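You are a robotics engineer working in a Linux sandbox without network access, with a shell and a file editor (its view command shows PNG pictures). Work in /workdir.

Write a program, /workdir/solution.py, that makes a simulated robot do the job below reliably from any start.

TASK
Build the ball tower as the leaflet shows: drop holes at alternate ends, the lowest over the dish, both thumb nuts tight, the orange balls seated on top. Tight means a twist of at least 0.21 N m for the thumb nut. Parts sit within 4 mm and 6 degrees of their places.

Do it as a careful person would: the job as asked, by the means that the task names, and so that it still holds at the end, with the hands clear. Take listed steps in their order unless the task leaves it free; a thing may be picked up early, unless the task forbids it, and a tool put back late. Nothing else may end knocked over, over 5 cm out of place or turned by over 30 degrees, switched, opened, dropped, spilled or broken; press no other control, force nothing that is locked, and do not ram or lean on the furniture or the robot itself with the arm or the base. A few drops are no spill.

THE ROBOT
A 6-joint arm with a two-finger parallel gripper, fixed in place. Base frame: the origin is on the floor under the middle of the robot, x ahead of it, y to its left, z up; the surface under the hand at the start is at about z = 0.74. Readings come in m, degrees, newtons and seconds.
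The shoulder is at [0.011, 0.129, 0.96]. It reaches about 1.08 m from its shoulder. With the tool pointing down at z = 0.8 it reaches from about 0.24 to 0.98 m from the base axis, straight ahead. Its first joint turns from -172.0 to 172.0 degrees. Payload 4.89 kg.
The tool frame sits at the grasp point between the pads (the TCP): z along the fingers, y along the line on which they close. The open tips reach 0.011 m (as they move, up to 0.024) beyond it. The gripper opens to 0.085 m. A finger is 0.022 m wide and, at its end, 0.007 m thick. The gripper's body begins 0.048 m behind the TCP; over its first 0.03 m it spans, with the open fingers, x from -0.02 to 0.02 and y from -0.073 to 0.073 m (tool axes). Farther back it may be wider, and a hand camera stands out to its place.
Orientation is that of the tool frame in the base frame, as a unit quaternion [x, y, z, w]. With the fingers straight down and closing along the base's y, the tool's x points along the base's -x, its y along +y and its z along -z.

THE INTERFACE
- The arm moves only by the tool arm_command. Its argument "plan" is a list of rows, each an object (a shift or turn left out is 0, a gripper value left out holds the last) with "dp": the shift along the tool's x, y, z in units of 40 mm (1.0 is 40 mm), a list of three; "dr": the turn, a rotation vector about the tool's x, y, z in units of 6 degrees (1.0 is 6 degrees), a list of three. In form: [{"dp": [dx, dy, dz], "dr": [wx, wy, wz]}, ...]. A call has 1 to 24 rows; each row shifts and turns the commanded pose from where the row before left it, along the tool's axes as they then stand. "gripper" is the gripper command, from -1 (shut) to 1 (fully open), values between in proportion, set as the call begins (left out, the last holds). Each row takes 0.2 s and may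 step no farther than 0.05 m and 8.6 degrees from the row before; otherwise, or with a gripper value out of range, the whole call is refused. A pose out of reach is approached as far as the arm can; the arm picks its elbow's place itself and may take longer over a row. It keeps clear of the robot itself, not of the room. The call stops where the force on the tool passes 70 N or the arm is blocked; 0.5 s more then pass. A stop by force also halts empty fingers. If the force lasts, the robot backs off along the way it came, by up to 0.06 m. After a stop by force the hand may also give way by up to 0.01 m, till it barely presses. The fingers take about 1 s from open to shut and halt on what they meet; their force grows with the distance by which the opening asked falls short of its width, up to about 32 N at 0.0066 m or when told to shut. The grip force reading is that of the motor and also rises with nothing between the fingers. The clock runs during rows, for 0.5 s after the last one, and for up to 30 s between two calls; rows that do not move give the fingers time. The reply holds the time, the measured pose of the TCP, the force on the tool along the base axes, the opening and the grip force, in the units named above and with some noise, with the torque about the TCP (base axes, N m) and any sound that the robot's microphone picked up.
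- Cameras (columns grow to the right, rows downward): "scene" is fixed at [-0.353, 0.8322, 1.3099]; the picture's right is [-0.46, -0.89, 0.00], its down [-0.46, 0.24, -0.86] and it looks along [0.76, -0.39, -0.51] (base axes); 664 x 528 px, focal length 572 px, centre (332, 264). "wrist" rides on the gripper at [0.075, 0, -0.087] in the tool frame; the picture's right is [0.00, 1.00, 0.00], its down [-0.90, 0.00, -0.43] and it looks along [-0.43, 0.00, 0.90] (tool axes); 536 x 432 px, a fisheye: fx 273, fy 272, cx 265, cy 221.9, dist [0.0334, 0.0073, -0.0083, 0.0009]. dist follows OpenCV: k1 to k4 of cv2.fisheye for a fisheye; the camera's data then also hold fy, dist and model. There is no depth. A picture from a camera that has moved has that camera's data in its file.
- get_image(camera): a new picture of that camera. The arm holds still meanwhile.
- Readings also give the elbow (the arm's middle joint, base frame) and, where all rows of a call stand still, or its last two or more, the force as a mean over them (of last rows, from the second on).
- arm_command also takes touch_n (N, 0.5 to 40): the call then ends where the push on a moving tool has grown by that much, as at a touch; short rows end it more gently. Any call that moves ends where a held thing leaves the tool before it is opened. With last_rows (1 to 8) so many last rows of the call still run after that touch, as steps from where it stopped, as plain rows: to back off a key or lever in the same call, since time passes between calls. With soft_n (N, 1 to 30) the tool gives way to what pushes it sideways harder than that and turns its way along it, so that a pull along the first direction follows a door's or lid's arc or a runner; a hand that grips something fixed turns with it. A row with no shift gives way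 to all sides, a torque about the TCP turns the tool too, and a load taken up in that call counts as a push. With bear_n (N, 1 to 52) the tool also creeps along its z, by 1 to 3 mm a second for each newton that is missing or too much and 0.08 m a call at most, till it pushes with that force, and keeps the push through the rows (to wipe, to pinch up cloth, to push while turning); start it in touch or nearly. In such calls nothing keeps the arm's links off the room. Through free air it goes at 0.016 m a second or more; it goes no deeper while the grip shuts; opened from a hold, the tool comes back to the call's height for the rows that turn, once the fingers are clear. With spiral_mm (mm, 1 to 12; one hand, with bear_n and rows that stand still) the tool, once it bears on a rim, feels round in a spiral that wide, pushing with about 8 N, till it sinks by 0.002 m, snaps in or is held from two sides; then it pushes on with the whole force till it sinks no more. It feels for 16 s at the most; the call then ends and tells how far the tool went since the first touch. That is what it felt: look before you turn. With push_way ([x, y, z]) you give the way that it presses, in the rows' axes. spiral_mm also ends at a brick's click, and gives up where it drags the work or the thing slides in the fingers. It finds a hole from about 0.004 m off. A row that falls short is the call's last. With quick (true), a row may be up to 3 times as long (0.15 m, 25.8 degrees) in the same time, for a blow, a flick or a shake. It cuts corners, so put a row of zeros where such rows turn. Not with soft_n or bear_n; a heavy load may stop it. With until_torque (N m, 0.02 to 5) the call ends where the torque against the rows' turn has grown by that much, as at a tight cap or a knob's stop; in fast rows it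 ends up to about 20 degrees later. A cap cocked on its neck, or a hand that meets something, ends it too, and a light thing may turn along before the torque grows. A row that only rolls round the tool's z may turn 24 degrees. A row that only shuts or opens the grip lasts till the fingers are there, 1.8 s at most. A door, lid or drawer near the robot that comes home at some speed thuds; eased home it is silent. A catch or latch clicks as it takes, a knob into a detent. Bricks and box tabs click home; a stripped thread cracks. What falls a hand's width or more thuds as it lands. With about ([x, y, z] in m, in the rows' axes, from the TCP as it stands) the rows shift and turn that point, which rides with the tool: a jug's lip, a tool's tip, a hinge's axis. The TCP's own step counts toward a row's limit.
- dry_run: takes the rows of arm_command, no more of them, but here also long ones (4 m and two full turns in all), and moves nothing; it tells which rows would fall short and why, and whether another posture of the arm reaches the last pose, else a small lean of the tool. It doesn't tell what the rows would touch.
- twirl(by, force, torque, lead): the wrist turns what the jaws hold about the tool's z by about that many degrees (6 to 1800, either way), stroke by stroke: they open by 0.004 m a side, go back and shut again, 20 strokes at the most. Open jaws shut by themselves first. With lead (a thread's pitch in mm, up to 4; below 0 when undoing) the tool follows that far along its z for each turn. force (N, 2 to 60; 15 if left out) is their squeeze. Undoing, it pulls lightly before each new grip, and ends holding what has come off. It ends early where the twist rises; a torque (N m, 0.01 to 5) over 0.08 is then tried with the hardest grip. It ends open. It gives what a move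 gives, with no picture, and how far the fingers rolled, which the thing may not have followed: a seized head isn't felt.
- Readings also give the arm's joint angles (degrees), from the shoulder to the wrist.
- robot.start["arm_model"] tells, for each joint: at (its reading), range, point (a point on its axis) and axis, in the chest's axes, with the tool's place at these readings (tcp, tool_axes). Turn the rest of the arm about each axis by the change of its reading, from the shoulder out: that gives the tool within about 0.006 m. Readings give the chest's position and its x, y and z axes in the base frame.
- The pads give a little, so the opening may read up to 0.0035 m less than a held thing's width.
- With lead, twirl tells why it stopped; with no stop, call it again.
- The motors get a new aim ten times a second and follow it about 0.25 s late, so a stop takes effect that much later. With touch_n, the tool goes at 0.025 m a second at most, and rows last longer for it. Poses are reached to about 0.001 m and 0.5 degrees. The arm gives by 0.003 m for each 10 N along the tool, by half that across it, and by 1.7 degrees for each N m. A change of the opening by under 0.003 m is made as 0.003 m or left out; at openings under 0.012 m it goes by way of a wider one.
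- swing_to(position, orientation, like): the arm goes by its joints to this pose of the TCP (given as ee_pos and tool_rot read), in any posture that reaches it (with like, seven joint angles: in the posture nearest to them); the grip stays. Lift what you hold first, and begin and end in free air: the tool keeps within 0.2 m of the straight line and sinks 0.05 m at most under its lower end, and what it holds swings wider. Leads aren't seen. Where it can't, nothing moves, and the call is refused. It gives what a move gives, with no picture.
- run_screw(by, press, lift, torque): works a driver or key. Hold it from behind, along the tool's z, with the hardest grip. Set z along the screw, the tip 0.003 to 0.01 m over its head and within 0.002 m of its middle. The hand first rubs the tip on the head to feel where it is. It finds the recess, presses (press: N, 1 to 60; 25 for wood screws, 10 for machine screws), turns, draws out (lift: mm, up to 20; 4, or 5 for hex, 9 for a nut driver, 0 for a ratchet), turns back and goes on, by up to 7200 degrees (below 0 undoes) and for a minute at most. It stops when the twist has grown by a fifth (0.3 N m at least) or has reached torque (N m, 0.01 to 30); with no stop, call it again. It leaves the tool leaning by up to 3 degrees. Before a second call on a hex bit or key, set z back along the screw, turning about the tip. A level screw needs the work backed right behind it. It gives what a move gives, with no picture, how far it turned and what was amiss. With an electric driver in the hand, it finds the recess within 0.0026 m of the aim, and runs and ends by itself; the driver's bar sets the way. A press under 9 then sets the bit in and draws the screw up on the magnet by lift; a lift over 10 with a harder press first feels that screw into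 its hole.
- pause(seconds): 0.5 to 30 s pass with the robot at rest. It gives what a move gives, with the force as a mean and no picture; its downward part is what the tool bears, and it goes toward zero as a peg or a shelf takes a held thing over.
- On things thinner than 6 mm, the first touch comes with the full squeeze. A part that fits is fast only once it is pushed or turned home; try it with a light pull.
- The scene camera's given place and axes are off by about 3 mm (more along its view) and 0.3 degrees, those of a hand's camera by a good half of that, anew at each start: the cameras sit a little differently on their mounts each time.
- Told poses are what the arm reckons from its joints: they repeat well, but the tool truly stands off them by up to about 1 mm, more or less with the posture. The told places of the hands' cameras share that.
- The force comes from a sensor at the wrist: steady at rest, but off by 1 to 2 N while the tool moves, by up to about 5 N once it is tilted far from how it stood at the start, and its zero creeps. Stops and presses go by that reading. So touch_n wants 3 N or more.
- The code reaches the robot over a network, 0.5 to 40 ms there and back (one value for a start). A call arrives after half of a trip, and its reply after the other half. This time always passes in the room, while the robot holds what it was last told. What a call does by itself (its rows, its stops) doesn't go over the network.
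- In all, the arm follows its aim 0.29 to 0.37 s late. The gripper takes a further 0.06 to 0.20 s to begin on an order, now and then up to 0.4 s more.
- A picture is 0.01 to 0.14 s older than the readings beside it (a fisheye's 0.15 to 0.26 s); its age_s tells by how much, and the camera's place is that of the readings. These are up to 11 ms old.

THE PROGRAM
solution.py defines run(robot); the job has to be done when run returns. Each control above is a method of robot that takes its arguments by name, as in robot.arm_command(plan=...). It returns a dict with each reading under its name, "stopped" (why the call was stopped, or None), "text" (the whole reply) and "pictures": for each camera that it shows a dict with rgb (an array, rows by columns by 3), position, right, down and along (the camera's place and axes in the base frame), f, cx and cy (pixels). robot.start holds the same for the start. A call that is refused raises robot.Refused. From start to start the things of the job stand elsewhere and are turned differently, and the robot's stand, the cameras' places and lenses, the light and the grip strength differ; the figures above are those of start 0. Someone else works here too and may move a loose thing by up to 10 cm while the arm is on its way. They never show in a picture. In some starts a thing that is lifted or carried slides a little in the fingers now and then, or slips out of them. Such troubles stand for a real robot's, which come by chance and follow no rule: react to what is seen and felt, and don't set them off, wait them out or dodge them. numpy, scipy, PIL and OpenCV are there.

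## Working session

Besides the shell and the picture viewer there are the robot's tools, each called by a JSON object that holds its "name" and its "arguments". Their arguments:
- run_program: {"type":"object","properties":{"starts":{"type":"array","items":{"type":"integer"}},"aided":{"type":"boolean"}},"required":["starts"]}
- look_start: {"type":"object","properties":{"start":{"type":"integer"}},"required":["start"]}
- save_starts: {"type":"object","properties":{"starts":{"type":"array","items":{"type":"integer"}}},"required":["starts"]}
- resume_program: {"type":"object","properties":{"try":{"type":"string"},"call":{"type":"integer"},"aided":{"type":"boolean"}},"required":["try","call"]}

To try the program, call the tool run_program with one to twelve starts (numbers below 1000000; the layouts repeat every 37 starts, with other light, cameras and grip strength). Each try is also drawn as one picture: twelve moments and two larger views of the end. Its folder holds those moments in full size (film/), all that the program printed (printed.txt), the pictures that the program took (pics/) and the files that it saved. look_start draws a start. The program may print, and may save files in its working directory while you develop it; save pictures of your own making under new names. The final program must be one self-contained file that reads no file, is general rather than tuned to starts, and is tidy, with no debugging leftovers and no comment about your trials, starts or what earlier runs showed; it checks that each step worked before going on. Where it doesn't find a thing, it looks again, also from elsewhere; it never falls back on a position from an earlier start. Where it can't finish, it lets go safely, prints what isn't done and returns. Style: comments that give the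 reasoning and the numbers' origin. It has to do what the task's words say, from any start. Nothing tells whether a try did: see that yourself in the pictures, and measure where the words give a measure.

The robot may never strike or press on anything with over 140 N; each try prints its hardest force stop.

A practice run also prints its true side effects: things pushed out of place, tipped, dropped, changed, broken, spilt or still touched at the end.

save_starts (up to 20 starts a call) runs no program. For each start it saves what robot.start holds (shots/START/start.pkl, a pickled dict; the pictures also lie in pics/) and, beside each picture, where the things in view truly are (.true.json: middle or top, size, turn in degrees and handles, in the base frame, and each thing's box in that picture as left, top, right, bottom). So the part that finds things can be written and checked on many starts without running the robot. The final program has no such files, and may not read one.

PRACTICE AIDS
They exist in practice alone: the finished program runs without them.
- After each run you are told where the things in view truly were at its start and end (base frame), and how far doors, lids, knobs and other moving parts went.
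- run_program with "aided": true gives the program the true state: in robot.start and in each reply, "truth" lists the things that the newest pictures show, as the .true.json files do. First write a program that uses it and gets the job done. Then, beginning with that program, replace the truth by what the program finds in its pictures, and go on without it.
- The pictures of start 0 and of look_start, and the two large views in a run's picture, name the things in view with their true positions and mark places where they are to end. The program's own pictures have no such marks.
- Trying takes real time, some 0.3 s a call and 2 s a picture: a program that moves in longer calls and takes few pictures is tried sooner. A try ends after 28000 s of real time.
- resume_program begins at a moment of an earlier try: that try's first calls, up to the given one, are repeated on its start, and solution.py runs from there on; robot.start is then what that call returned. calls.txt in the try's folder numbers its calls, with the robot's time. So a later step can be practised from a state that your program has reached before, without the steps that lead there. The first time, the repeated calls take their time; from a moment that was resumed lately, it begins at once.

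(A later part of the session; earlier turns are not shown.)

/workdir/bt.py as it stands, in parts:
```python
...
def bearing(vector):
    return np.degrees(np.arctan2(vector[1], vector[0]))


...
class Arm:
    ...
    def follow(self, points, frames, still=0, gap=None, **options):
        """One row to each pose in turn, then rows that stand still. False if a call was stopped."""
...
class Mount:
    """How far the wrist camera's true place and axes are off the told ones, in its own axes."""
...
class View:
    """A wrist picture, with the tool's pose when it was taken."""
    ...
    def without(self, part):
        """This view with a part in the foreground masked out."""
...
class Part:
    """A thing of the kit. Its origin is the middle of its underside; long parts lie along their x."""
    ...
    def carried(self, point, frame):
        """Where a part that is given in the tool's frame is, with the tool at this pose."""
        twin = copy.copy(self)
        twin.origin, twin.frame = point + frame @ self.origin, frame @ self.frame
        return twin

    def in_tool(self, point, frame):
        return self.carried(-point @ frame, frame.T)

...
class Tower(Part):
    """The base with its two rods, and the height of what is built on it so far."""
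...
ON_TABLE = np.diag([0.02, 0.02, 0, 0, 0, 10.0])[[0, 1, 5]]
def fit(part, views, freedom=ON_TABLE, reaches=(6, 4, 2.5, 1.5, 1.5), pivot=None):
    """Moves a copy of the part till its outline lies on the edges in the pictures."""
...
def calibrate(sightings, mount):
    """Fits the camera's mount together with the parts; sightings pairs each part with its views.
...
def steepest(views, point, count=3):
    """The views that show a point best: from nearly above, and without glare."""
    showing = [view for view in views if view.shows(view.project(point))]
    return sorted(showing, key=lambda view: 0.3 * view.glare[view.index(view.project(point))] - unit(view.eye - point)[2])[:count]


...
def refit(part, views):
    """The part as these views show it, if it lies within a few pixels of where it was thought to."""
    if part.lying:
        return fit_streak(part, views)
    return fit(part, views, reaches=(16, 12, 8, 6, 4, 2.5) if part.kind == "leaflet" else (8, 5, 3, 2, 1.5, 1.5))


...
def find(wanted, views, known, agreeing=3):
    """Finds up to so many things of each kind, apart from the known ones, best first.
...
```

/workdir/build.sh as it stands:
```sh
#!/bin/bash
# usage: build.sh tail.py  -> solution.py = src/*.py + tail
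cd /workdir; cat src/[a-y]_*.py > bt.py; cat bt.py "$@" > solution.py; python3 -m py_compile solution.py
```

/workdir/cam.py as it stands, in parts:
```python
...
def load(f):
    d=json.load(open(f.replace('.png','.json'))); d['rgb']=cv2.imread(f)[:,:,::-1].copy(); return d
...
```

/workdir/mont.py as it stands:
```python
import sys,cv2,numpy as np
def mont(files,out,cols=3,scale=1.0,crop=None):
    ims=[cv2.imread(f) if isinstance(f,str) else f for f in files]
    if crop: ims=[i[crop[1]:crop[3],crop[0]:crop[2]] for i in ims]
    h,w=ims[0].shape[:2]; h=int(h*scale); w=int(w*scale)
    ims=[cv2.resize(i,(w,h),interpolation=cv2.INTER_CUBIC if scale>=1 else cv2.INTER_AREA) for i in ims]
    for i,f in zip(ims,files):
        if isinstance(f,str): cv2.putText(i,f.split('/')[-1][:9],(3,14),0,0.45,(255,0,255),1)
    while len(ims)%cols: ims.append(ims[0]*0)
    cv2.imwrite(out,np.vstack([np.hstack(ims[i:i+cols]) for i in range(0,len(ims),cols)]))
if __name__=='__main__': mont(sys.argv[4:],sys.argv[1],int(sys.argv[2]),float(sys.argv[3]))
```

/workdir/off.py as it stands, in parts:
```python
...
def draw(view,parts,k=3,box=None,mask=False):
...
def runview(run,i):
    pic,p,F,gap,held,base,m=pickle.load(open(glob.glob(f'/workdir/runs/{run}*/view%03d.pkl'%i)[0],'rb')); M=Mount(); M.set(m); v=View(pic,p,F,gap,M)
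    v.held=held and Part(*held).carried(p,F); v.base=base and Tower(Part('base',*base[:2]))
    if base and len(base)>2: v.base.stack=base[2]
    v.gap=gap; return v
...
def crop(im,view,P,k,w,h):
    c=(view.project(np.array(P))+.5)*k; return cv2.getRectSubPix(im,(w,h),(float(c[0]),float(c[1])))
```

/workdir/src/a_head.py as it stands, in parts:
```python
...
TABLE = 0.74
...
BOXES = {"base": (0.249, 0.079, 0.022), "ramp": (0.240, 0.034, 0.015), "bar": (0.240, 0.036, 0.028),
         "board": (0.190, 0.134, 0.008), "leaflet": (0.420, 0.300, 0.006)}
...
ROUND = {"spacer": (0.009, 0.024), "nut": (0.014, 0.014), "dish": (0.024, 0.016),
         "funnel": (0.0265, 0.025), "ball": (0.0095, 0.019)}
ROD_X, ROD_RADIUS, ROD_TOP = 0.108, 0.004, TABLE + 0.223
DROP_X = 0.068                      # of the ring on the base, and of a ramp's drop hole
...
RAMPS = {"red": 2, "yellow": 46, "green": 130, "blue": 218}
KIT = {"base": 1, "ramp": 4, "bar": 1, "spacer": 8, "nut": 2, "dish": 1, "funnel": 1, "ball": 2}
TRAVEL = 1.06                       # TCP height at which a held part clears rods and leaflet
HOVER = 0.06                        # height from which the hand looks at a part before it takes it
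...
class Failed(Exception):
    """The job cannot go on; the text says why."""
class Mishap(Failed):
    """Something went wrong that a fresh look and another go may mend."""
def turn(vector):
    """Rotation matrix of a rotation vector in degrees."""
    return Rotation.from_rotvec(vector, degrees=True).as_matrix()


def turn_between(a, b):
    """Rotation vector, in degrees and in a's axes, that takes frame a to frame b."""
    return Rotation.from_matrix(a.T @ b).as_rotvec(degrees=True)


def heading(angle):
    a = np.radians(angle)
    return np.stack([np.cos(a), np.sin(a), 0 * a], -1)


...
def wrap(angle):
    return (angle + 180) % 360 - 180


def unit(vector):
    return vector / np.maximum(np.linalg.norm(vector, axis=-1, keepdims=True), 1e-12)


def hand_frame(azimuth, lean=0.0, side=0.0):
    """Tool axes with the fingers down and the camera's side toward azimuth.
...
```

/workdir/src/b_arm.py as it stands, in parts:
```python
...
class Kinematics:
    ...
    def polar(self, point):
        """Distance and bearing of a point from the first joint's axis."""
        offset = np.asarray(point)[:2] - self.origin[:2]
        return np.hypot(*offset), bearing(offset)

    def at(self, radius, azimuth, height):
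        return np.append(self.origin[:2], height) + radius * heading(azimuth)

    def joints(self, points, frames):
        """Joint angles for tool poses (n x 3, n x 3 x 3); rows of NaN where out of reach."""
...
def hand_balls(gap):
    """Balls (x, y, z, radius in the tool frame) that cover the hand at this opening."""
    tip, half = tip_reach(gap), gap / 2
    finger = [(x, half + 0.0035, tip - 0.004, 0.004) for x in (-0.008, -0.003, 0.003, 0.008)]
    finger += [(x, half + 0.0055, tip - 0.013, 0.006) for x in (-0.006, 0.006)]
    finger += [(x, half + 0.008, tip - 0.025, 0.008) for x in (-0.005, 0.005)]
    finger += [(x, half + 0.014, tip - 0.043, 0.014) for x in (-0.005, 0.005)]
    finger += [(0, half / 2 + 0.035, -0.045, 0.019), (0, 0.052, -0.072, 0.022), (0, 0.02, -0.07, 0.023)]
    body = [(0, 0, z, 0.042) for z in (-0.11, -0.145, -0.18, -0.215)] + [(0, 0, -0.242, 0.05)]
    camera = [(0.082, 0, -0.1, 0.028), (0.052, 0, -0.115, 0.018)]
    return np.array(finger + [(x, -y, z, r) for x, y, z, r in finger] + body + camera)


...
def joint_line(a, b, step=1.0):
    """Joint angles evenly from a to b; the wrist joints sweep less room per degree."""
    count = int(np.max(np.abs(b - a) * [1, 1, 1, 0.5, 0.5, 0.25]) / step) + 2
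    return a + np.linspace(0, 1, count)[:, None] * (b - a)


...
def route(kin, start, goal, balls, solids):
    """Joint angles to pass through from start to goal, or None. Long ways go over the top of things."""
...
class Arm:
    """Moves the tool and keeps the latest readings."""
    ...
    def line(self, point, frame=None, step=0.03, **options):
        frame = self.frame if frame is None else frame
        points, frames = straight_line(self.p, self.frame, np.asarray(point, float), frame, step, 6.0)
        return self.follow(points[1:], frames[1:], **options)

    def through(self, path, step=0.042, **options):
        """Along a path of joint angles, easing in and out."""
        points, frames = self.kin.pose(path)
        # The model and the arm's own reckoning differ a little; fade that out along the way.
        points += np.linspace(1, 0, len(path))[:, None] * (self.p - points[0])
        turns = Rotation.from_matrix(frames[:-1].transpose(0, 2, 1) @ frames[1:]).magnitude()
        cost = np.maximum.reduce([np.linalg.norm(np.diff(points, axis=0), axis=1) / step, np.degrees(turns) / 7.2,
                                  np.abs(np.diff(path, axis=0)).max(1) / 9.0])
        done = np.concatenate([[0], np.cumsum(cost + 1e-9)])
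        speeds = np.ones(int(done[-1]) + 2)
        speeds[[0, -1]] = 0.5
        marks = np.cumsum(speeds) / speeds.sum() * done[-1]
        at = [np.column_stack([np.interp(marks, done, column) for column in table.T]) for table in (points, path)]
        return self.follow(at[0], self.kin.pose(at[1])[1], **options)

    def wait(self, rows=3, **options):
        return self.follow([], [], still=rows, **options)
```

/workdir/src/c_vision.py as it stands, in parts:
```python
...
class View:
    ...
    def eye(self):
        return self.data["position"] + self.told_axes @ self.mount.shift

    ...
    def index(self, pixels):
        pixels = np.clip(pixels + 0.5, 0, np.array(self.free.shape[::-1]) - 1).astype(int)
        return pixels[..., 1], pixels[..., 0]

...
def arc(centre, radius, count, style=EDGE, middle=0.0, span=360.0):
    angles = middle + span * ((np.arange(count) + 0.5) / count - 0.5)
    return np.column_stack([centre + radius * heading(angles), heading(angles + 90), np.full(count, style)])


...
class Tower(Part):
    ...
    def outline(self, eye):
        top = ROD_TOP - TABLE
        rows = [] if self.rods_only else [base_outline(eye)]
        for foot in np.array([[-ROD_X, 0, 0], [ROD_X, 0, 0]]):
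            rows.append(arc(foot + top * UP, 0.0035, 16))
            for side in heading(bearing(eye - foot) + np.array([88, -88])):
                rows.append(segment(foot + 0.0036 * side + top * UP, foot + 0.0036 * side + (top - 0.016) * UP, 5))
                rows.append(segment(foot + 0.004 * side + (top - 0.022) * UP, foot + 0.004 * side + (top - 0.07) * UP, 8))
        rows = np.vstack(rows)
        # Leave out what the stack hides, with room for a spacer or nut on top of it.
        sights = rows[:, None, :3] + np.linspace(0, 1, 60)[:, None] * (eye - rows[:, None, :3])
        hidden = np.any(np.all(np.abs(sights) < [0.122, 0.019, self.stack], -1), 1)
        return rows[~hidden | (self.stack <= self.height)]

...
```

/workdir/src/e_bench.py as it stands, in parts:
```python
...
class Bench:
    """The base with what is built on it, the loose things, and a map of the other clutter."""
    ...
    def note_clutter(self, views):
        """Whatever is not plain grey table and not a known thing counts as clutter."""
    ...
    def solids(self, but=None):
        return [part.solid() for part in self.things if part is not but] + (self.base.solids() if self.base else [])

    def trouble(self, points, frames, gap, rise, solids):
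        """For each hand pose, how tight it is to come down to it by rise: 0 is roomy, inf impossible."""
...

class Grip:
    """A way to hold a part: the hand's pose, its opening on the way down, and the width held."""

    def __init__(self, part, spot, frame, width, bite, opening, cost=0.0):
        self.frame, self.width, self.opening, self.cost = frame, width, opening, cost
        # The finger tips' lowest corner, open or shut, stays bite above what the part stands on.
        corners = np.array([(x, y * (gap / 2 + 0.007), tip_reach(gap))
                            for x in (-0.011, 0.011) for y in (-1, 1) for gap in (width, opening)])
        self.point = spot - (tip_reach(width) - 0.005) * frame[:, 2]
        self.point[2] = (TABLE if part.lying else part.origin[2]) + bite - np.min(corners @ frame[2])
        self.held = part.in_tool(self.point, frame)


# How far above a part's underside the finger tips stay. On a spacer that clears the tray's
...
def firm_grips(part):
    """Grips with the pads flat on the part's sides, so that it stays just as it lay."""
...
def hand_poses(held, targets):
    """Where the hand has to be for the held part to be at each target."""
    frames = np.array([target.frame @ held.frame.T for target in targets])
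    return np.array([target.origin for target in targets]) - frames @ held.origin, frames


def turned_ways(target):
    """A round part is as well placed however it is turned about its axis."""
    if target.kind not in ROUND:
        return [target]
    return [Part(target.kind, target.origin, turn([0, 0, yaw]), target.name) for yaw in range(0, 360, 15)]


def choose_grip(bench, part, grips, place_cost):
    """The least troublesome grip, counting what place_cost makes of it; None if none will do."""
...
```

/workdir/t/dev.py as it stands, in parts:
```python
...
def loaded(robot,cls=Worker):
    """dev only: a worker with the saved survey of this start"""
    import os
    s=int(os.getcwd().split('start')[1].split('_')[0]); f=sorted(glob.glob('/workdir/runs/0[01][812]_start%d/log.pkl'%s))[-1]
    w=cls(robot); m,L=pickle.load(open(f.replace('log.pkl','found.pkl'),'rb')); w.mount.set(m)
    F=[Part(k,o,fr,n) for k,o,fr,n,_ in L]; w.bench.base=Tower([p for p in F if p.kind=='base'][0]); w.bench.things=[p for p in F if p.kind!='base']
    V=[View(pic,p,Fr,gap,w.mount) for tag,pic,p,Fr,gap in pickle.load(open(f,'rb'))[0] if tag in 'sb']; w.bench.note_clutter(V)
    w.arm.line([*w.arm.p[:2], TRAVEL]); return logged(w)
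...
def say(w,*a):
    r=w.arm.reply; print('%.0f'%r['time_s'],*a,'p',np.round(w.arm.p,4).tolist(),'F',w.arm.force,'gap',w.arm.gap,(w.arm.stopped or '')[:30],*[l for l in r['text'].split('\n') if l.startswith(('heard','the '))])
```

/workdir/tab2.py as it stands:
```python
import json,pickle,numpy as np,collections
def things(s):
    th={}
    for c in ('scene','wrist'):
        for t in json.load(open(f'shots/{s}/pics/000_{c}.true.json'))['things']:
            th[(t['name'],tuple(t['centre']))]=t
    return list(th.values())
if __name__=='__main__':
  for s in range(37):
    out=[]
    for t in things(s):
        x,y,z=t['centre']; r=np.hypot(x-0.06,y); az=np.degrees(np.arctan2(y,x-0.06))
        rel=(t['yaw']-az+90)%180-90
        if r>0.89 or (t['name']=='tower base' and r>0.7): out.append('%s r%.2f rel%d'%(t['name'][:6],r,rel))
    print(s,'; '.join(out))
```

View /workdir/v/a.png

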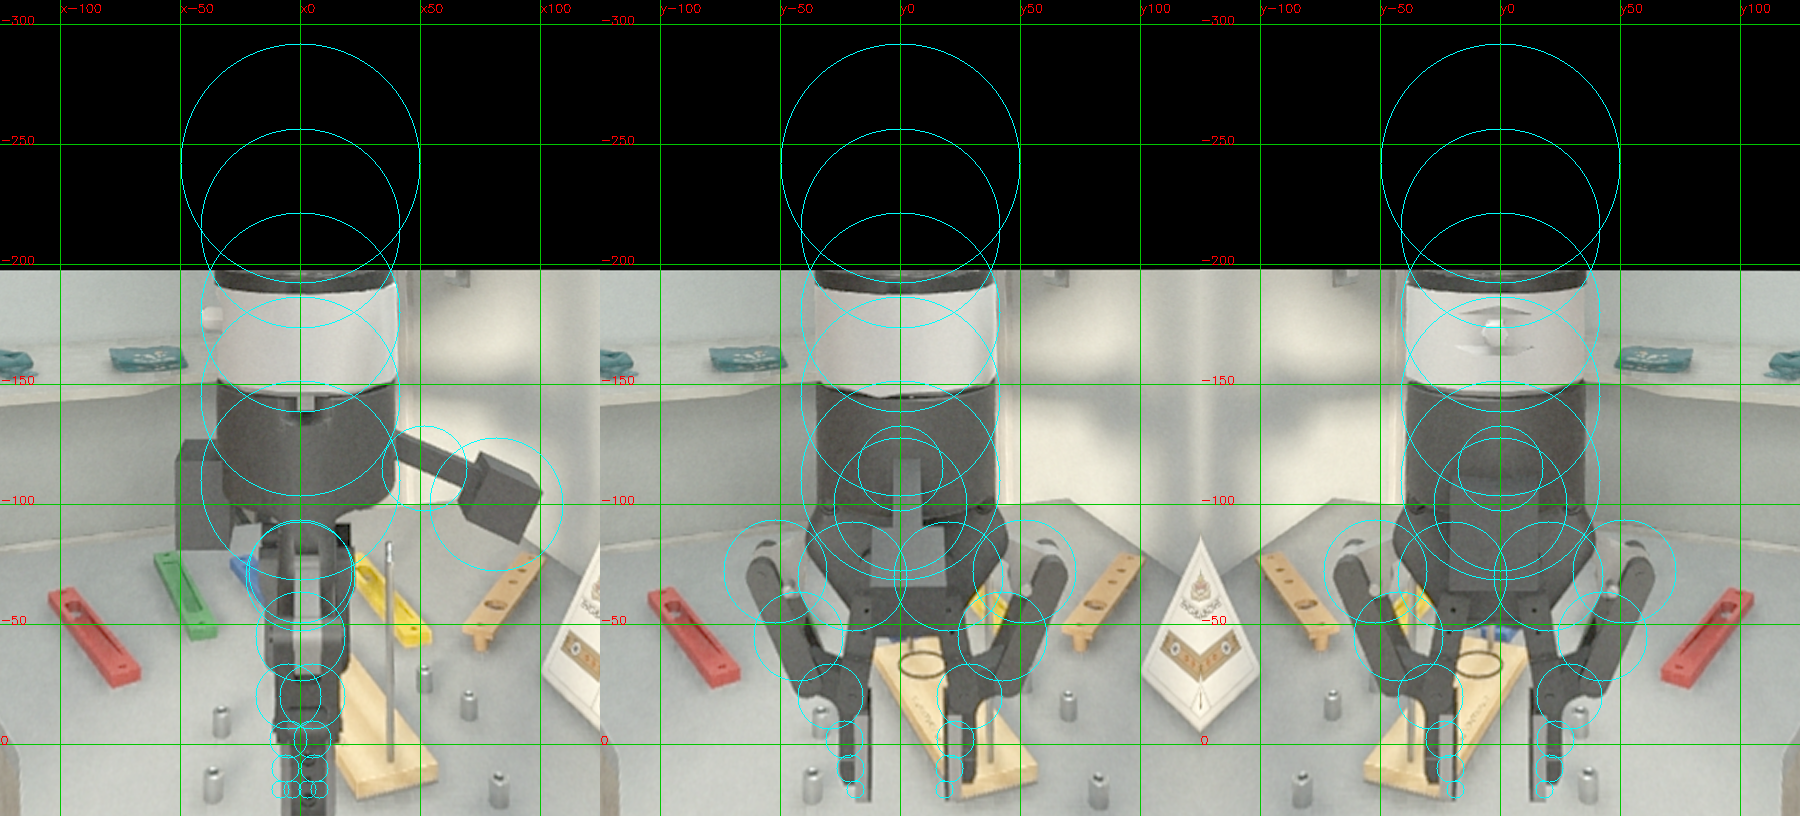

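```bash
cd /workdir && python3 - <<'E'
p='src/b_arm.py'; s=open(p).read()
s=s.replace('''    return np.array(finger + [(x, -y, z, r) for x, y, z, r in finger] + body + camera)''','''    # Opposite the camera, a box stands out from the body.
    box = [(-0.044, y, z, 0.016) for y in (-0.009, 0.009) for z in (-0.091, -0.105, -0.119)] + [(-0.036, 0, -0.178, 0.011)]
    return np.array(finger + [(x, -y, z, r) for x, y, z, r in finger] + body + camera + box)''')
s=s.replace("for z in (-0.11, -0.145, -0.18, -0.215)]","for z in (-0.11, -0.135, -0.16, -0.185, -0.215)]")
s=s.replace('''        cost = np.maximum.reduce([np.linalg.norm(np.diff(points, axis=0), axis=1) / step, np.degrees(turns) / 7.2,
                                  np.abs(np.diff(path, axis=0)).max(1) / 9.0])''','''        # Sinking at 0.055 m a second, a hand that met a rod's top would stay under 140 N.
        sinking = -np.diff(points[:, 2]) * (points[1:, 2] < TRAVEL - 0.02)
        cost = np.maximum.reduce([np.linalg.norm(np.diff(points, axis=0), axis=1) / step, np.degrees(turns) / 7.2,
                                  np.abs(np.diff(path, axis=0)).max(1) / 9.0, sinking / 0.011])''')
open(p,'w').write(s)

p='src/e_bench.py'; s=open(p).read()
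s=s.replace('''        self.held = part.in_tool(self.point, frame)
''','''        self.held = part.in_tool(self.point, frame)
        self.spot = (spot - part.origin) @ part.frame
''')
s=s.replace('''class Grip:''','''    def best_pose(self, held, targets, gap, rise):
        """The target that is the least trouble to put the held part at, and that trouble."""
        costs = self.trouble(*hand_poses(held, targets), gap, rise, self.solids())
        return targets[np.argmin(costs)], costs.min()


class Grip:''').replace("0, 2)\n\n\n    def best_pose","0, 2)\n\n    def best_pose")
open(p,'w').write(s)
E
cat > src/f_work.py <<'E'


# --------------------------------------------------------------------------------------
# Looking, travelling, picking up and putting down
# --------------------------------------------------------------------------------------

class Worker:
    """The arm, its camera and what is known of the bench."""

    def __init__(self, robot):
        self.robot, self.arm = robot, Arm(robot)
        self.kin, self.bench = self.arm.kin, Bench(self.arm.kin)
        self.mount = Mount()
        self.unbuilt = dict(KIT)
        self.held = self.grip = None        # the part in the fingers, in the tool's frame, and how

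    def look(self):
        picture = self.robot.get_image(camera="wrist")["pictures"]["wrist"]
        return View(picture, self.arm.p, self.arm.frame, self.arm.gap, self.mount)

    def bulk(self, gap):
        """Balls that cover the hand and what it holds."""
        balls = list(hand_balls(gap))
        if self.held and self.held.kind in ROUND:
            radius, height = ROUND[self.held.kind]
            balls.append([*self.held.centre, np.hypot(radius, height / 2)])
        elif self.held:
            balls += [[*self.held.at(x, 0, self.held.height / 2), 0.021] for x in np.linspace(-0.108, 0.108, 11)]
        return np.array(balls)

    def check_hold(self):
        """The pads give by up to 3.5 mm; fingers that are closer than that hold nothing."""
        if self.held and self.arm.gap < self.grip.width - 0.0045:
            name, self.held = self.held.name, None
            raise Mishap("the %s is not in the fingers" % name)

    def move(self, point, frame=None, **options):
        """In a straight line. False if it ended at a touch."""
        arrived = self.arm.line(point, frame, **options)
        if self.held and not arrived:
            self.arm.wait(2)
        self.check_hold()
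        return arrived

    def travel(self, point, frame, gap=None, still=3):
        """To a pose by a clear way. False if there is none."""
        arm, goal = self.arm, self.kin.joints(point, frame)[0]
        if np.isnan(goal[0]):
            return False
        stops = route(self.kin, arm.q, goal, self.bulk(max(gap or 0, arm.gap)), self.bench.solids())
        if stops is None:
            return False
        for q in stops:
            if q is goal or np.abs(q - goal).max() > 1 and np.abs(q - arm.q).max() > 1:
                if not arm.through(joint_line(arm.q, q), still=still * (q is goal), gap=gap):
                    why = arm.stopped
                    arm.wait(2)
                    self.check_hold()
                    raise Mishap("the arm was " + why)
        self.check_hold()
        return True

    def go(self, point, frame, **options):
        if not self.travel(point, frame, **options):
            raise Mishap("there is no clear way to %s" % np.round(point, 2))

    def view_from(self, point, azimuth):
        """A list with the picture from this place, or an empty one if the hand cannot get there."""
        if not self.travel(point, hand_frame(azimuth), gap=None if self.held else 0.085):
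            return []
        view = self.look()
        return [view.without(self.held.carried(view.tcp, view.frame)) if self.held else view]

    def sweep(self, rings):
        """Pictures from above, on arcs round the robot that face where the scene camera is aimed."""
        scene = self.robot.start["pictures"]["scene"]
        middle = self.kin.polar(scene["position"] + scene["along"] * (0.85 - scene["position"][2]) / scene["along"][2])[1]
        return [view for radius, azimuths in rings for azimuth in middle + np.array(azimuths)
                for view in self.view_from(self.kin.at(radius, azimuth, TRAVEL), azimuth + 180)]

    def views_of_base(self):
        base = self.bench.base
        azimuths = sorted(base.yaw + np.arange(4) * 90, key=lambda a: wrap(a - 180 - self.kin.polar(base.origin)[1]))
        return [view for azimuth in azimuths
                for view in self.view_from(base.origin + 0.285 * UP - 0.02 * heading(azimuth), azimuth)]

    def views_round(self, point):
        """Three pictures of the table about a point."""
        radius, azimuth = self.kin.polar(point)
        radius = np.clip(radius, 0.42, 0.8)
        places = [(radius, azimuth - 4 / radius), (radius - 0.1, azimuth), (radius, azimuth + 4 / radius)]
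        return [view for place in places for view in self.view_from(self.kin.at(*place, TRAVEL), place[1] + 180)]

    def survey(self):
        """Finds the kit, and on the way how the camera really sits on the hand."""
        bench = self.bench
        self.move([*self.arm.p[:2], TRAVEL])
        views = []
        for rings in SWEEPS:
            views += self.sweep(rings)
            # Till the mount is known, two views do not agree, so each thing is fitted in one.
            large = find({"leaflet": 2, "base": 1, "board": 1, "ramp": 4, "bar": 1}, views, [], agreeing=1)
            if any(part.kind == "base" for part in large):
                break
        else:
            raise Failed("the tower's base is nowhere to be seen")
        bench.base = Tower(next(part for part in large if part.kind == "base"))
        bench.things = [part for part in large if part.kind != "base"]
        rolled = self.views_of_base()
        calibrate([(part, steepest(views, part.centre, 4) + steepest(rolled, part.centre, 4))
                   for part in large if part.kind != "leaflet"], self.mount)
        views += rolled
        bench.base = fit(bench.base, steepest(views, bench.base.centre, 4))
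        bench.things = find({**KIT, "base": 0, "leaflet": 2, "board": 1}, views, [bench.base])
        bench.note_clutter(views)

    def find_missing(self, views):
        bench = self.bench
        missing = {kind: count - sum(part.kind == kind for part in bench.things + [bench.base])
                   for kind, count in self.unbuilt.items()}
        if views and any(missing.values()):
            bench.things += find(missing, views, bench.things + [bench.base])

    def loose(self, name):
        """The loose parts of this name; if none is known, the bench is searched."""
        for rings in [None] + SWEEPS:
            if rings:
                self.find_missing(self.sweep(rings))
            parts = [part for part in self.bench.things if part.name == name]
            if parts:
                return parts
        raise Failed("no %s is to be seen" % name)

    def fit_held(self, view):
        """Measures how the part sits in the fingers now: it may have slid, or swung about the pads."""
        rest = self.held.carried(view.tcp, view.frame)
        pads = view.tcp + 0.015 * view.frame[:, 2]
        scales = np.diag([0.005, 0.001, 0.0015, 1.0, 3.0, 0.5])
        freedom = np.hstack([scales[:, :3] @ view.frame.T, scales[:, 3:] @ view.frame.T])
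        best = fit(rest, [view], freedom, pivot=pads)
        self.held = best.in_tool(view.tcp, view.frame)
        return best

    def take(self, part, grip):
        """Picks a part up and lifts it clear of the table."""
        arm = self.arm
        self.go(grip.point + HOVER * UP, grip.frame, gap=grip.opening)
        seen = refit(part, [self.look()])
        self.bench.things.remove(part)
        if seen.match < 0.4:
            raise Mishap("the %s is not where it was" % part.name)
        point, frame = hand_pose(grip.held, seen)
        if not self.move(point, frame, step=0.005, touch_n=7) and arm.p[2] > point[2] + 0.002:
            self.move(point + HOVER * UP)
            raise Mishap("the fingers came down on something beside the %s" % part.name)
        # Asked for 7 mm less than the width, the fingers press with their full force.
        arm.wait(4, gap=max(0, grip.width - 0.007))
        self.grip, self.held = grip, seen.in_tool(arm.p, arm.frame)
        self.held.origin[1] -= self.held.at(grip.spot)[1]
        self.move(point + HOVER * UP, step=0.012, still=3)
        self.fit_held(self.look())

    def let_go(self, rise):
        self.held = None
        self.arm.wait(4, gap=self.grip.opening)
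        self.move(self.arm.p + rise * UP, step=0.015, still=3)
E
cat > src/g_build.py <<'E'


# --------------------------------------------------------------------------------------
# The steps of the leaflet
# --------------------------------------------------------------------------------------

class Builder(Worker):
    """Builds the tower. Places are parts given in the base's own frame, so they follow the base."""

    def target(self, place):
        return place.carried(self.bench.base.origin, self.bench.base.frame)

    def pose(self, place, up=0.0):
        """Where the hand has to be for the held part to be so far above its place."""
        point, frame = hand_pose(self.held, self.target(place))
        return point + up * UP, frame

    def height_over(self, place):
        return self.arm.p[2] - self.pose(place)[0][2]

    def fetch(self, place, rise):
        """Takes a part for this place. Gives the place, turned to suit the arm."""
        bench, targets = self.bench, turned_ways(self.target(place))
        for _ in range(3):
            parts = sorted(self.loose(place.name), key=lambda part: (part.lying, self.kin.polar(part.origin)[0]))
            for part in parts:
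                grip = choose_grip(bench, part, firm_grips(part), lambda held, gap: bench.best_pose(held, targets, gap, rise)[1])
                if grip:
                    self.take(part, grip)
                    return bench.best_pose(self.held, targets, grip.opening, rise)[0].in_tool(bench.base.origin, bench.base.frame)
            self.bring_near(parts[0])
        raise Failed("the %s cannot be gripped so that it can be built in" % place.name)

    def sight(self, place, up, aside=0.0):
        """Measures the held part and the tower in one picture, so that the camera's errors cancel."""
        point, frame = self.pose(place, up)
        self.go(point + aside * frame[:, 1], frame)
        view = self.look()
        view = view.without(self.fit_held(view))
        base = fit(self.bench.base, [view])
        if base.match < 0.45:
            raise Mishap("the base is not where it was")
        # The rods' tops are what counts, and they are nearer to the camera.
        base.rods_only = True
        self.bench.base = fit(base, [view], ON_TABLE * [[0.03], [0.03], [0.01]], (2.5, 1.5, 1.5))
        self.bench.base.rods_only = False

    def set_in(self, place, rise):
        """For dish, funnel and balls: lowers the part till it rests."""
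        place = self.fetch(place, rise)
        self.sight(place, rise)
        self.move(*self.pose(place, 0.012), step=0.005, touch_n=7, still=2)
        self.move(*self.pose(place, -0.003), step=0.002, touch_n=4)
        say(self, place.name, self.height_over(place) * 1000)
        self.let_go(rise)
        self.look()

    def thread(self, place, aside=0.0):
        """Brings the held part down over the rods, to its place."""
        top = ROD_TOP - self.target(place).origin[2]
        self.sight(place, top + 0.028, aside)
        self.move(*self.pose(place, top + 0.004), step=0.011, still=2)
        e = self.arm.p - self.pose(place)[0]
        self.move(*self.pose(place, -0.003), step=0.004, touch_n=7)
        say(self, place.name, e[:2] * 1000, (self.arm.p - self.pose(place)[0]) * 1000)
        if self.height_over(place) > 0.004:
            self.look()
            raise Failed("stuck")
        return top

    def add_spacer(self, x):
        # The palm would meet the rod's top, so the spacer slides the rest of the way by itself.
        place = self.fetch(Part("spacer", [x, 0, ROD_TOP - TABLE - 0.062]), 0.09)
        self.let_go(self.thread(place) + 0.02)
        self.look()

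    def add_level(self, place):
        top = ROD_TOP - self.target(place).origin[2]
        self.bench.base.stack = place.origin[2]
        place = self.fetch(place, top + 0.02)
        self.thread(place, 0.03)
        self.bench.base.stack = place.origin[2] + place.height
        self.let_go(top + 0.02)
        self.look()

    def build(self):
        level = BOXES["base"][2]
        self.set_in(Part("dish", [DROP_X, 0, level]), 0.22)
        for count, name in enumerate(RAMPS):
            self.add_spacer(-ROD_X)
            self.add_spacer(ROD_X)
            level += ROUND["spacer"][1]
            self.add_level(Part("ramp", [0, 0, level], turn([0, 0, 180 * count]), name))
            level += BOXES["ramp"][2]
        self.add_level(Part("bar", [0, 0, level]))
E
python3 - <<'E'
p='/workdir/src/e_bench.py'; s=open(p).read()
s=s.replace('''def turned_ways(target):''','''def hand_pose(held, target):
    return [table[0] for table in hand_poses(held, [target])]


def turned_ways(target):''')
open(p,'w').write(s)
p='/workdir/src/a_head.py'; s=open(p).read()
s=s.replace('''
UP = np''','''# Arcs to take pictures from (radius, azimuths); the second set is for another look.
SWEEPS = [[(0.55, range(-48, 43, 18)), (0.8, range(39, -40, -13))],
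          [(0.4, range(-60, 61, 20)), (0.64, range(54, -55, -12)), (0.82, range(-45, 46, 10))]]

UP = np''')
open(p,'w').write(s)
E
cat > t/e4.py <<'E'

def run(robot):
    w=loaded(robot,Builder)
    fh=w.fit_held
    def f(v):
        old=w.held; r=fh(v); print('   held',(w.held.origin-old.origin)*1000,turn_between(old.frame,w.held.frame),'m%.2f'%r.match); return r
    w.fit_held=f
    for n in('add_spacer','add_level'):
        def wrap_(fn):
            def g(*a):
                try: fn(*a)
                except Mishap as e:
                    say(w,e); w.move(w.arm.p+.05*UP); w.find_missing(w.views_round(w.arm.p)); fn(*a)
                w.unbuilt['spacer' if fn.__name__=='add_spacer' else a[0].kind]-=1
            return g
        setattr(w,n,wrap_(getattr(w,n)))
    w.unbuilt['dish']=0
    try: w.build()
    except Failed as e: print('FAILED',e)
E
sed -i 's/if views and any(missing.values()):/missing = {kind: count for kind, count in missing.items() if count > 0}\n        if views and missing:/' src/f_work.py
./build.sh t/dev.py t/e4.py
```

```text
(no output)
```

{"name": "run_program", "arguments": {"starts": [39], "aided": true}}

```text
start 39: the program ran to its end; ended at 142 s after 68 calls; force stops 0; side effects: tower red is still touched; picture: runs/018_start39/film.png
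truly, at the start (base frame, m): tower base middle [0.369, 0.372, 0.851], turned -123.0 degrees; catch dish middle [0.307, 0.831, 0.748], turned 79.0 degrees; metal spacer middle [0.224, 0.467, 0.752], turned -144.0 degrees; metal spacer middle [0.521, 0.509, 0.752], turned -179.0 degrees; red tower ramp middle [0.716, 0.264, 0.747], turned -47.0 degrees; metal spacer middle [0.468, 0.645, 0.752], turned -132.0 degrees; metal spacer middle [0.592, 0.44, 0.752], turned 78.0 degrees; yellow tower ramp middle [0.793, 0.445, 0.747], turned 133.0 degrees; metal spacer middle [0.285, 0.616, 0.76], turned 119.0 degrees; metal spacer middle [0.158, 0.699, 0.752], turned -131.0 degrees; green tower ramp middle [0.578, 0.279, 0.747], turned 141.0 degrees; metal spacer middle [0.353, 0.493, 0.752], turned 37.0 degrees; metal spacer middle [0.119, 0.8, 0.752], turned 25.0 degrees; blue tower ramp middle [0.751, 0.368, 0.747], turned 132.0 degrees; top bar middle [0.678, 0.568, 0.754], turned 38.0 degrees; orange ball middle [0.245, 0.523, 0.749], turned -13.0 degrees
truly, at the end (base frame, m): tower base middle [0.369, 0.372, 0.851], turned -123.0 degrees; catch dish middle [0.331, 0.315, 0.769], turned 65.0 degrees; metal spacer middle [0.429, 0.462, 0.773], turned -158.0 degrees; metal spacer middle [0.521, 0.509, 0.752], turned -179.0 degrees; red tower ramp middle [0.37, 0.373, 0.953], turned -123.0 degrees; metal spacer middle [0.468, 0.645, 0.752], turned -132.0 degrees; metal spacer middle [0.592, 0.44, 0.752], turned 78.0 degrees; yellow tower ramp middle [0.793, 0.445, 0.747], turned 133.0 degrees; metal spacer middle [0.285, 0.616, 0.76], turned 119.0 degrees; metal spacer middle [0.158, 0.699, 0.752], turned -131.0 degrees; green tower ramp middle [0.578, 0.279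, 0.747], turned 141.0 degrees; metal spacer middle [0.31, 0.282, 0.773], turned -1.0 degrees; metal spacer middle [0.119, 0.8, 0.752], turned 25.0 degrees; blue tower ramp middle [0.751, 0.368, 0.747], turned 132.0 degrees; top bar middle [0.678, 0.568, 0.754], turned 38.0 degrees; orange ball middle [0.245, 0.523, 0.749], turned -13.0 degrees
   held [-0.78  1.08  1.03] [-0.27  1.11 -0.  ] m0.66
   held [-0.5  -0.3   0.58] [ 0.12 -0.35 -0.  ] m0.59
42 dish -0.47767671473153417 p [0.3345, 0.3155, 0.7883] F [2.01 0.02 0.7 ] gap 0.0476 
   held [-0.78  1.08  0.38] [ 1.19 -0.62 -0.02] m0.43
   held [ 0.3   0.04 -0.5 ] [ 0.21 -0.16  0.  ] m0.52
76 spacer [-0.29 -0.24] [ 0.01 -0.34 -2.87] p [0.4324, 0.4658, 0.9357] F [0.6 0.1 0.3] gap 0.0164 
   held [-0.79  0.65  0.23] [ 0.55  0.37 -0.  ] m0.46
   held [0.26 0.8  0.67] [-1.25  1.47 -0.02] m0.49
107 spacer [-0.65  0.69] [ 0.35 -0.21 -2.4 ] p [0.3092, 0.2818, 0.9359] F [-0.4 -0.5  0.5] gap 0.0176 
   held [-0.02  0.82 -0.69] [ 0.    0.41 -0.09] m0.70
   held [ 0.91  0.64 -0.04] [ 0.06  0.11 -0.02] m0.71
142 red [-0.12  0.08] [ -0.32   0.08 160.27] p [0.3716, 0.3756, 0.9715] F [ 0.6  -0.47 -0.11] gap 0.034 
FAILED stuck
```

```bash
cd /workdir && ls runs/018_start39/view* | wc -l; python3 - <<'E'
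from off import *
n=len(glob.glob('runs/018_start39/view*'))
ims=[]
v=runview('018',n-2); w=runview('018',n-1); v.base=w.base; v.held=w.held.in_tool(w.tcp,w.frame).carried(v.tcp,v.frame)
for u in (v,w):
    im=draw(u,[u.held,u.base],k=2); ims.append(im[:,280:800])
for u in (v,w):
    im=draw(u,[u.held,u.base],k=6); ims.append(np.vstack([crop(im,u,u.base.at(x,0,.223),6,400,432) for x in (-ROD_X,ROD_X)]))
cv2.imwrite('v/a.png',np.hstack(ims))
E
```

```text
16
```

View /workdir/v/a.png

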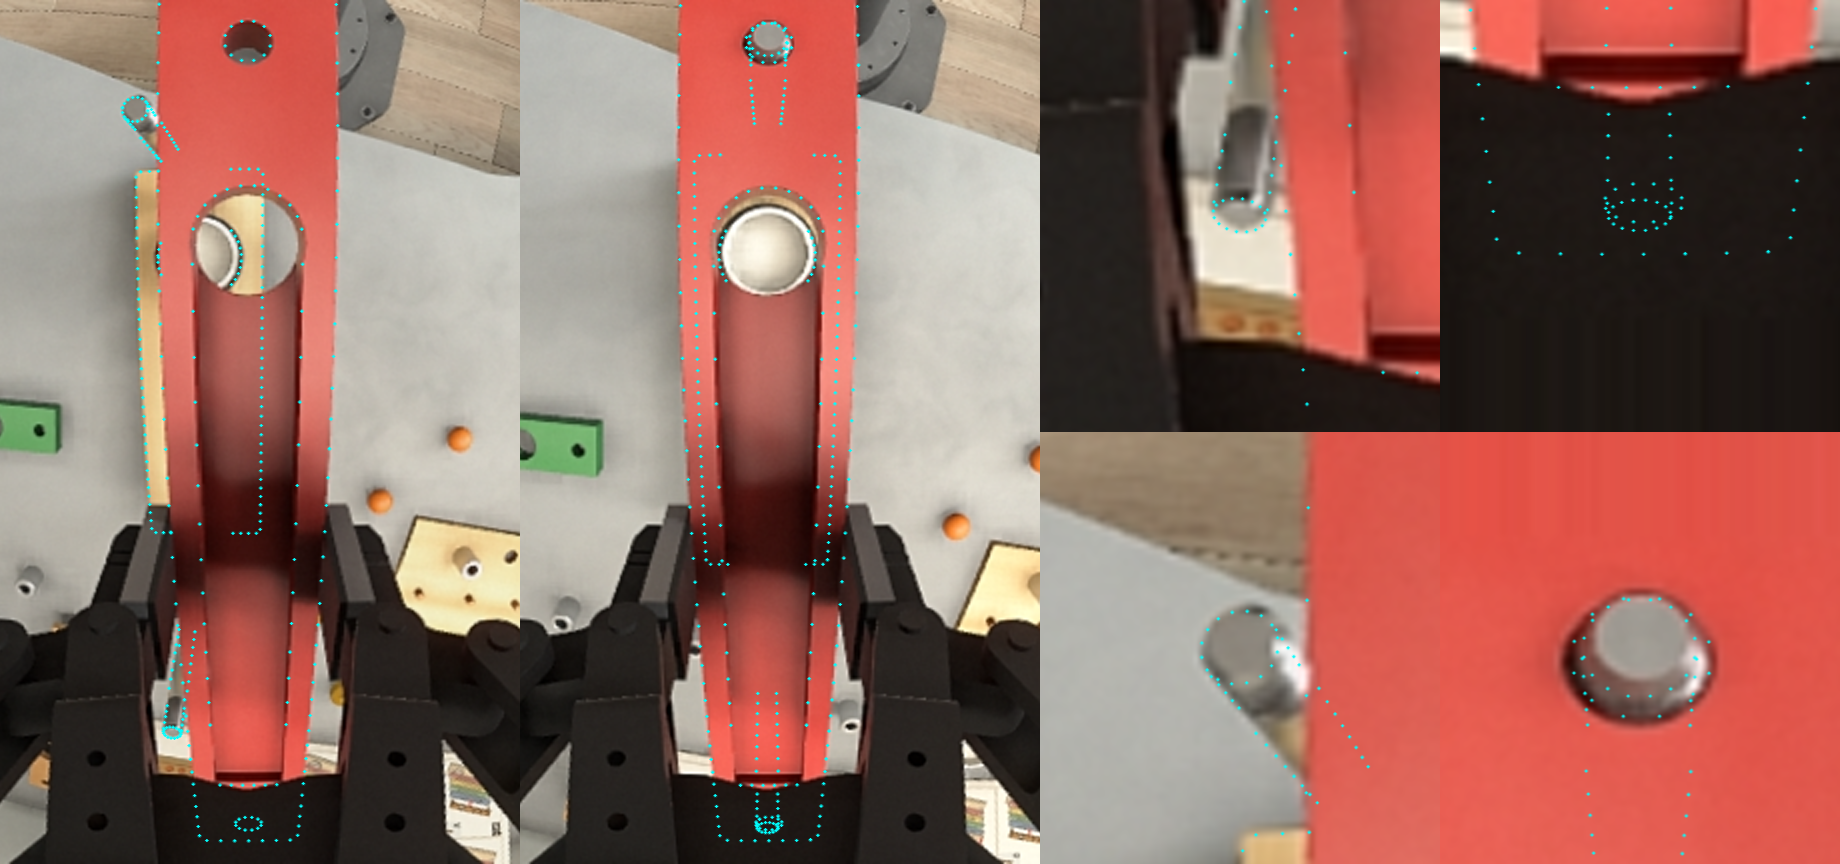

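```bash
cd /workdir && tail -4 runs/018_start39/calls.txt; cat >> t/dev.py <<'E'
class Again:
    """dev only: a robot whose start has the arm model also after a resume"""
    def __init__(s,robot):
        import os
        n=int(os.getcwd().split('start')[1].split('_')[0]); s.r=robot; s0=pickle.load(open('/workdir/shots/%d/start.pkl'%(n%37),'rb'))
        s.start={**s0,**robot.start,'pictures':s0['pictures']}
    def __getattr__(s,k): return getattr(s.r,k)
E
cat > t/e5.py <<'E'

def run(robot):
    w=Worker(Again(robot)); arm=w.arm; H=hand_frame(bearing(arm.frame[:,0])); p0=arm.p.copy(); F=arm.frame.copy()
    def tr(): return [(t['centre'],t['yaw'],t['tilt']) for t in robot.get_image(camera='scene')['truth'] if t['name'].startswith(('red','tower b'))]
    def show(t): arm.wait(3); print(t,(arm.p-p0)@H*1000,arm.force@H,tr())
    show('start')
    for d,n in [((0,0),7),((0,0),12),((1,0),7),((-1,0),7),((0,1),7),((0,-1),7)]:
        arm.line(p0+.004*UP,F); arm.line(p0+.004*UP+H@[d[0],d[1],0]/1000,F,still=2); show('  up'); ok=arm.line(arm.p-.02*UP,F,step=.003,touch_n=n); show((d,n,ok))
E
./build.sh t/dev.py t/e5.py
```

```text
65 139.0 s arm_command
66 141.0 s arm_command
67 142.1 s arm_command
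68 142.1 s get_image
```

{"name": "resume_program", "arguments": {"try": "018_start39", "call": 67, "aided": true}}

```text
start 39: the program ran to its end; ended at 182 s after 44 calls; force stops 0; side effects: tower red is still touched; picture: runs/019_start39/film.png
truly, at the start (base frame, m): tower base middle [0.369, 0.372, 0.851], turned -123.0 degrees; catch dish middle [0.307, 0.831, 0.748], turned 79.0 degrees; metal spacer middle [0.224, 0.467, 0.752], turned -144.0 degrees; metal spacer middle [0.521, 0.509, 0.752], turned -179.0 degrees; red tower ramp middle [0.716, 0.264, 0.747], turned -47.0 degrees; metal spacer middle [0.468, 0.645, 0.752], turned -132.0 degrees; metal spacer middle [0.592, 0.44, 0.752], turned 78.0 degrees; yellow tower ramp middle [0.793, 0.445, 0.747], turned 133.0 degrees; metal spacer middle [0.285, 0.616, 0.76], turned 119.0 degrees; metal spacer middle [0.158, 0.699, 0.752], turned -131.0 degrees; green tower ramp middle [0.578, 0.279, 0.747], turned 141.0 degrees; metal spacer middle [0.353, 0.493, 0.752], turned 37.0 degrees; metal spacer middle [0.119, 0.8, 0.752], turned 25.0 degrees; blue tower ramp middle [0.751, 0.368, 0.747], turned 132.0 degrees; top bar middle [0.678, 0.568, 0.754], turned 38.0 degrees; orange ball middle [0.245, 0.523, 0.749], turned -13.0 degrees
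truly, at the end (base frame, m): tower base middle [0.369, 0.372, 0.851], turned -123.0 degrees; catch dish middle [0.331, 0.316, 0.769], turned 65.0 degrees; metal spacer middle [0.429, 0.462, 0.773], turned -158.0 degrees; metal spacer middle [0.521, 0.509, 0.752], turned -179.0 degrees; red tower ramp middle [0.37, 0.373, 0.953], turned -123.0 degrees; metal spacer middle [0.468, 0.645, 0.752], turned -132.0 degrees; metal spacer middle [0.592, 0.44, 0.752], turned 78.0 degrees; yellow tower ramp middle [0.793, 0.445, 0.747], turned 133.0 degrees; metal spacer middle [0.285, 0.616, 0.76], turned 119.0 degrees; metal spacer middle [0.158, 0.699, 0.752], turned -131.0 degrees; green tower ramp middle [0.578, 0.279, 0.747], turned 141.0 degrees; metal spacer middle [0.31, 0.282, 0.773], turned -1.0 degrees; metal spacer middle [0.119, 0.8, 0.752], turned 25.0 degrees; blue tower ramp middle [0.751, 0.368, 0.747], turned 132.0 degrees; top bar middle [0.678, 0.568, 0.754], turned 38.0 degrees; orange ball middle [0.245, 0.523, 0.749], turned -13.0 degrees
start [0. 0. 0.] [ 0.24 -0.78  0.15] [([0.369, 0.372, 0.851], -123.0, 0), ([0.37, 0.373, 0.953], -123.0, 0)]
  up [ 0.17 -0.11 -4.  ] [-0.4  0.   0.7] [([0.369, 0.372, 0.851], -123.0, 0), ([0.37, 0.373, 0.957], -123.0, 0)]
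((0, 0), 7, True) [ 0.14 -0.33 15.8 ] [ 0.11 -0.73  0.27] [([0.369, 0.372, 0.851], -123.0, 0), ([0.369, 0.373, 0.937], -123.0, 1)]
  up [ 0.03 -0.14 -3.6 ] [ 0.1  -0.12  0.73] [([0.369, 0.372, 0.851], -123.0, 0), ([0.37, 0.373, 0.957], -123.0, 0)]
((0, 0), 12, True) [ 0.2  -0.25 15.7 ] [-0.13 -0.38  0.6 ] [([0.369, 0.372, 0.851], -123.0, 0), ([0.37, 0.373, 0.937], -123.0, 0)]
  up [ 0.97 -0.16 -3.5 ] [-0.42 -0.3   0.85] [([0.369, 0.372, 0.851], -123.0, 0), ([0.369, 0.372, 0.957], -123.0, 0)]
((1, 0), 7, True) [ 0.92 -0.24 15.9 ] [ 0.03 -0.15  0.46] [([0.369, 0.372, 0.851], -123.0, 0), ([0.369, 0.372, 0.937], -123.0, 0)]
  up [-0.06  0.28 -3.9 ] [ 3.   -0.64  0.55] [([0.369, 0.372, 0.851], -123.0, 0), ([0.369, 0.373, 0.957], -123.0, 0)]
((-1, 0), 7, False) [-0.31  0.44 -0.1 ] [ 2.31 -0.27 -0.52] [([0.369, 0.372, 0.851], -123.0, 0), ([0.369, 0.373, 0.953], -123.0, 0)]
  up [-0.2   0.97 -4.4 ] [ 2.88 -2.16  1.56] [([0.369, 0.372, 0.851], -123.0, 0), ([0.369, 0.374, 0.957], -123.0, 0)]
((0, 1), 7, False) [-0.15  0.69 -0.2 ] [ 0.69 -0.07 -0.57] [([0.369, 0.372, 0.851], -123.0, 0), ([0.369, 0.373, 0.953], -123.0, 0)]
  up [-0.32 -0.86 -3.7 ] [1.58 0.37 0.65] [([0.369, 0.372, 0.851], -123.0, 0), ([0.37, 0.373, 0.957], -123.0, 0)]
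((0, -1), 7, False) [-0.1  -0.89  0.  ] [ 0.13 -0.39 -0.2 ] [([0.369, 0.372, 0.851], -123.0, 0), ([0.37, 0.373, 0.953], -123.0, 0)]
```

```bash
cd /workdir
python3 - <<'E'
p='src/g_build.py'; s=open(p).read()
a=s.index("    def thread(self"); b=s.index("    def add_spacer")
s=s[:a]+'''    def settle(self, point, frame):
        """The arm leaves out small steps, so a small error is mended by going away and coming back."""
        arm = self.arm
        self.move(point, frame, step=0.011, still=2)
        for angle in (0, 135, 270, 45):
            twist = turn_between(frame, arm.frame)[2] * (self.held.kind in BOXES)
            if np.hypot(*(arm.p - point)[:2]) + ROD_X * abs(np.radians(twist)) < 0.0004:
                return
            arm.follow([point + 0.004 * (heading(angle) + UP), point], [frame @ turn([0, 0, 1.5 * np.sign(twist)]), frame], still=2)

    def thread(self, place, aside=0.0):
        """Brings the held part down over the rods, to its place."""
        arm, top = self.arm, ROD_TOP - self.target(place).origin[2]
        touch = 7 if place.kind in ROUND else 4
        for count, offset in enumerate(SEARCH):
            if count % 3 == 0:
                self.sight(place, top + 0.028, aside)
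            point, frame = self.pose(place, top + 0.004)
            self.settle(point + offset, frame)
            free = arm.force, arm.torque
            e = arm.p - point
            self.move(point + offset - (top + 0.007) * UP, frame, step=0.004, touch_n=touch)
            say(self, place.name, e[:2] * 1000, (self.arm.p - self.pose(place)[0]) * 1000)
            if self.height_over(place) < top - 0.005 and self.work_down(place, touch, *free):
                return top
            self.move([*arm.p[:2], point[2]], step=0.005)
        raise Failed("the %s does not go onto the rods" % place.name)

    def work_down(self, place, touch, free_force, free_torque):
        """Frees a part that catches on its way down the rods, as it does where their thread ends."""
        arm = self.arm
        for count in range(12):
            if self.height_over(place) < 0.0025:
                return True
            self.move(arm.p + 0.004 * UP, step=0.004, still=3)
            held = self.fit_held(self.look())
            # Level it, if it has swung in the fingers.
            spin = turn(np.degrees(np.cross(held.frame[:, 2], UP)))
            push, twist = (arm.force - free_force) * [1, 1, 0], (arm.torque - free_torque)[2]
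            # The holes have 0.5 mm of play a side: go that far from the side that presses, or else any way.
            shift = 0.0005 * unit(push) + push / 6000 if np.linalg.norm(push) > 0.8 else 0.0006 * heading(137 * count)
            if abs(twist) > 0.06 and place.kind in BOXES:
                spin = turn([0, 0, 0.3 * np.sign(twist)]) @ spin
            point, frame = held.centre + shift + spin @ (arm.p - held.centre), spin @ arm.frame
            self.move(point, frame, still=1)
            self.move([*point[:2], self.pose(place, -0.003)[0][2]], frame, step=0.004, touch_n=touch + count // 3)
            say(self, '  again', push, twist, shift * 1000, (self.arm.p - self.pose(place)[0]) * 1000)
        return False

'''+s[b:]
open(p,'w').write(s)
p='src/a_head.py'; s=open(p).read()
s=s.replace('''
UP = np''','''# Where else to feel for a rod; its chamfer takes up about 1.3 mm.
SEARCH = np.array([(0, 0), (0, 0), (1, 0), (0, 0), (-1, 0), (0, 1), (0, -1), (1, 1), (-1, -1), (1, -1), (-1, 1)]) @ np.eye(2, 3) * 0.0014

UP = np''')
open(p,'w').write(s)
p='src/c_vision.py'; s=open(p).read()
s=s.replace("rows.append(arc(foot + top * UP, 0.0035, 16))","rows.append(arc(foot + top * UP, 0.0028, 16))").replace("foot + 0.0036 * side + top * UP, foot + 0.0036 * side + (top - 0.016) * UP","foot + 0.0038 * side + (top - 0.002) * UP, foot + 0.0038 * side + (top - 0.016) * UP")
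open(p,'w').write(s)
E
sed -i "s/print('   held'.*; return r/return r/" t/e4.py
./build.sh t/dev.py t/e4.py; python3 - <<'E'
from off import *
ims=[]
for i in (6,7,10,11,14):
    v=runview('018',i); u=v.without(v.held) if v.held else v; t=fit(v.base,[u]); t.rods_only=True; t2=fit(t,[u],ON_TABLE*[[.03],[.03],[.01]],(2.5,1.5,1.5)); print(t.match,t2.match,(t2.origin-t.origin)*1000)
    im=draw(v,[t2]+([v.held] if v.held else []),k=8); x=min((-ROD_X,ROD_X),key=lambda x:np.linalg.norm(t2.at(x,0,.223)-v.eye))
    ims.append(crop(im,v,t2.at(x,0,.228),8,340,640))
mont(ims,'v/a.png',5,1)
E
```

```text
0.7932056356355917 0.7561466419030017 [-0.02  0.04  0.  ]
0.7681740254244316 0.7280913716639098 [0.06 0.08 0.  ]
0.7376852772463467 0.7540994651010464 [ 0.05 -0.01  0.  ]
0.7426046139919013 0.7409995436006567 [0.27 0.18 0.  ]
0.8073610883268517 0.5838650352191178 [ 0.02 -0.08  0.  ]
```

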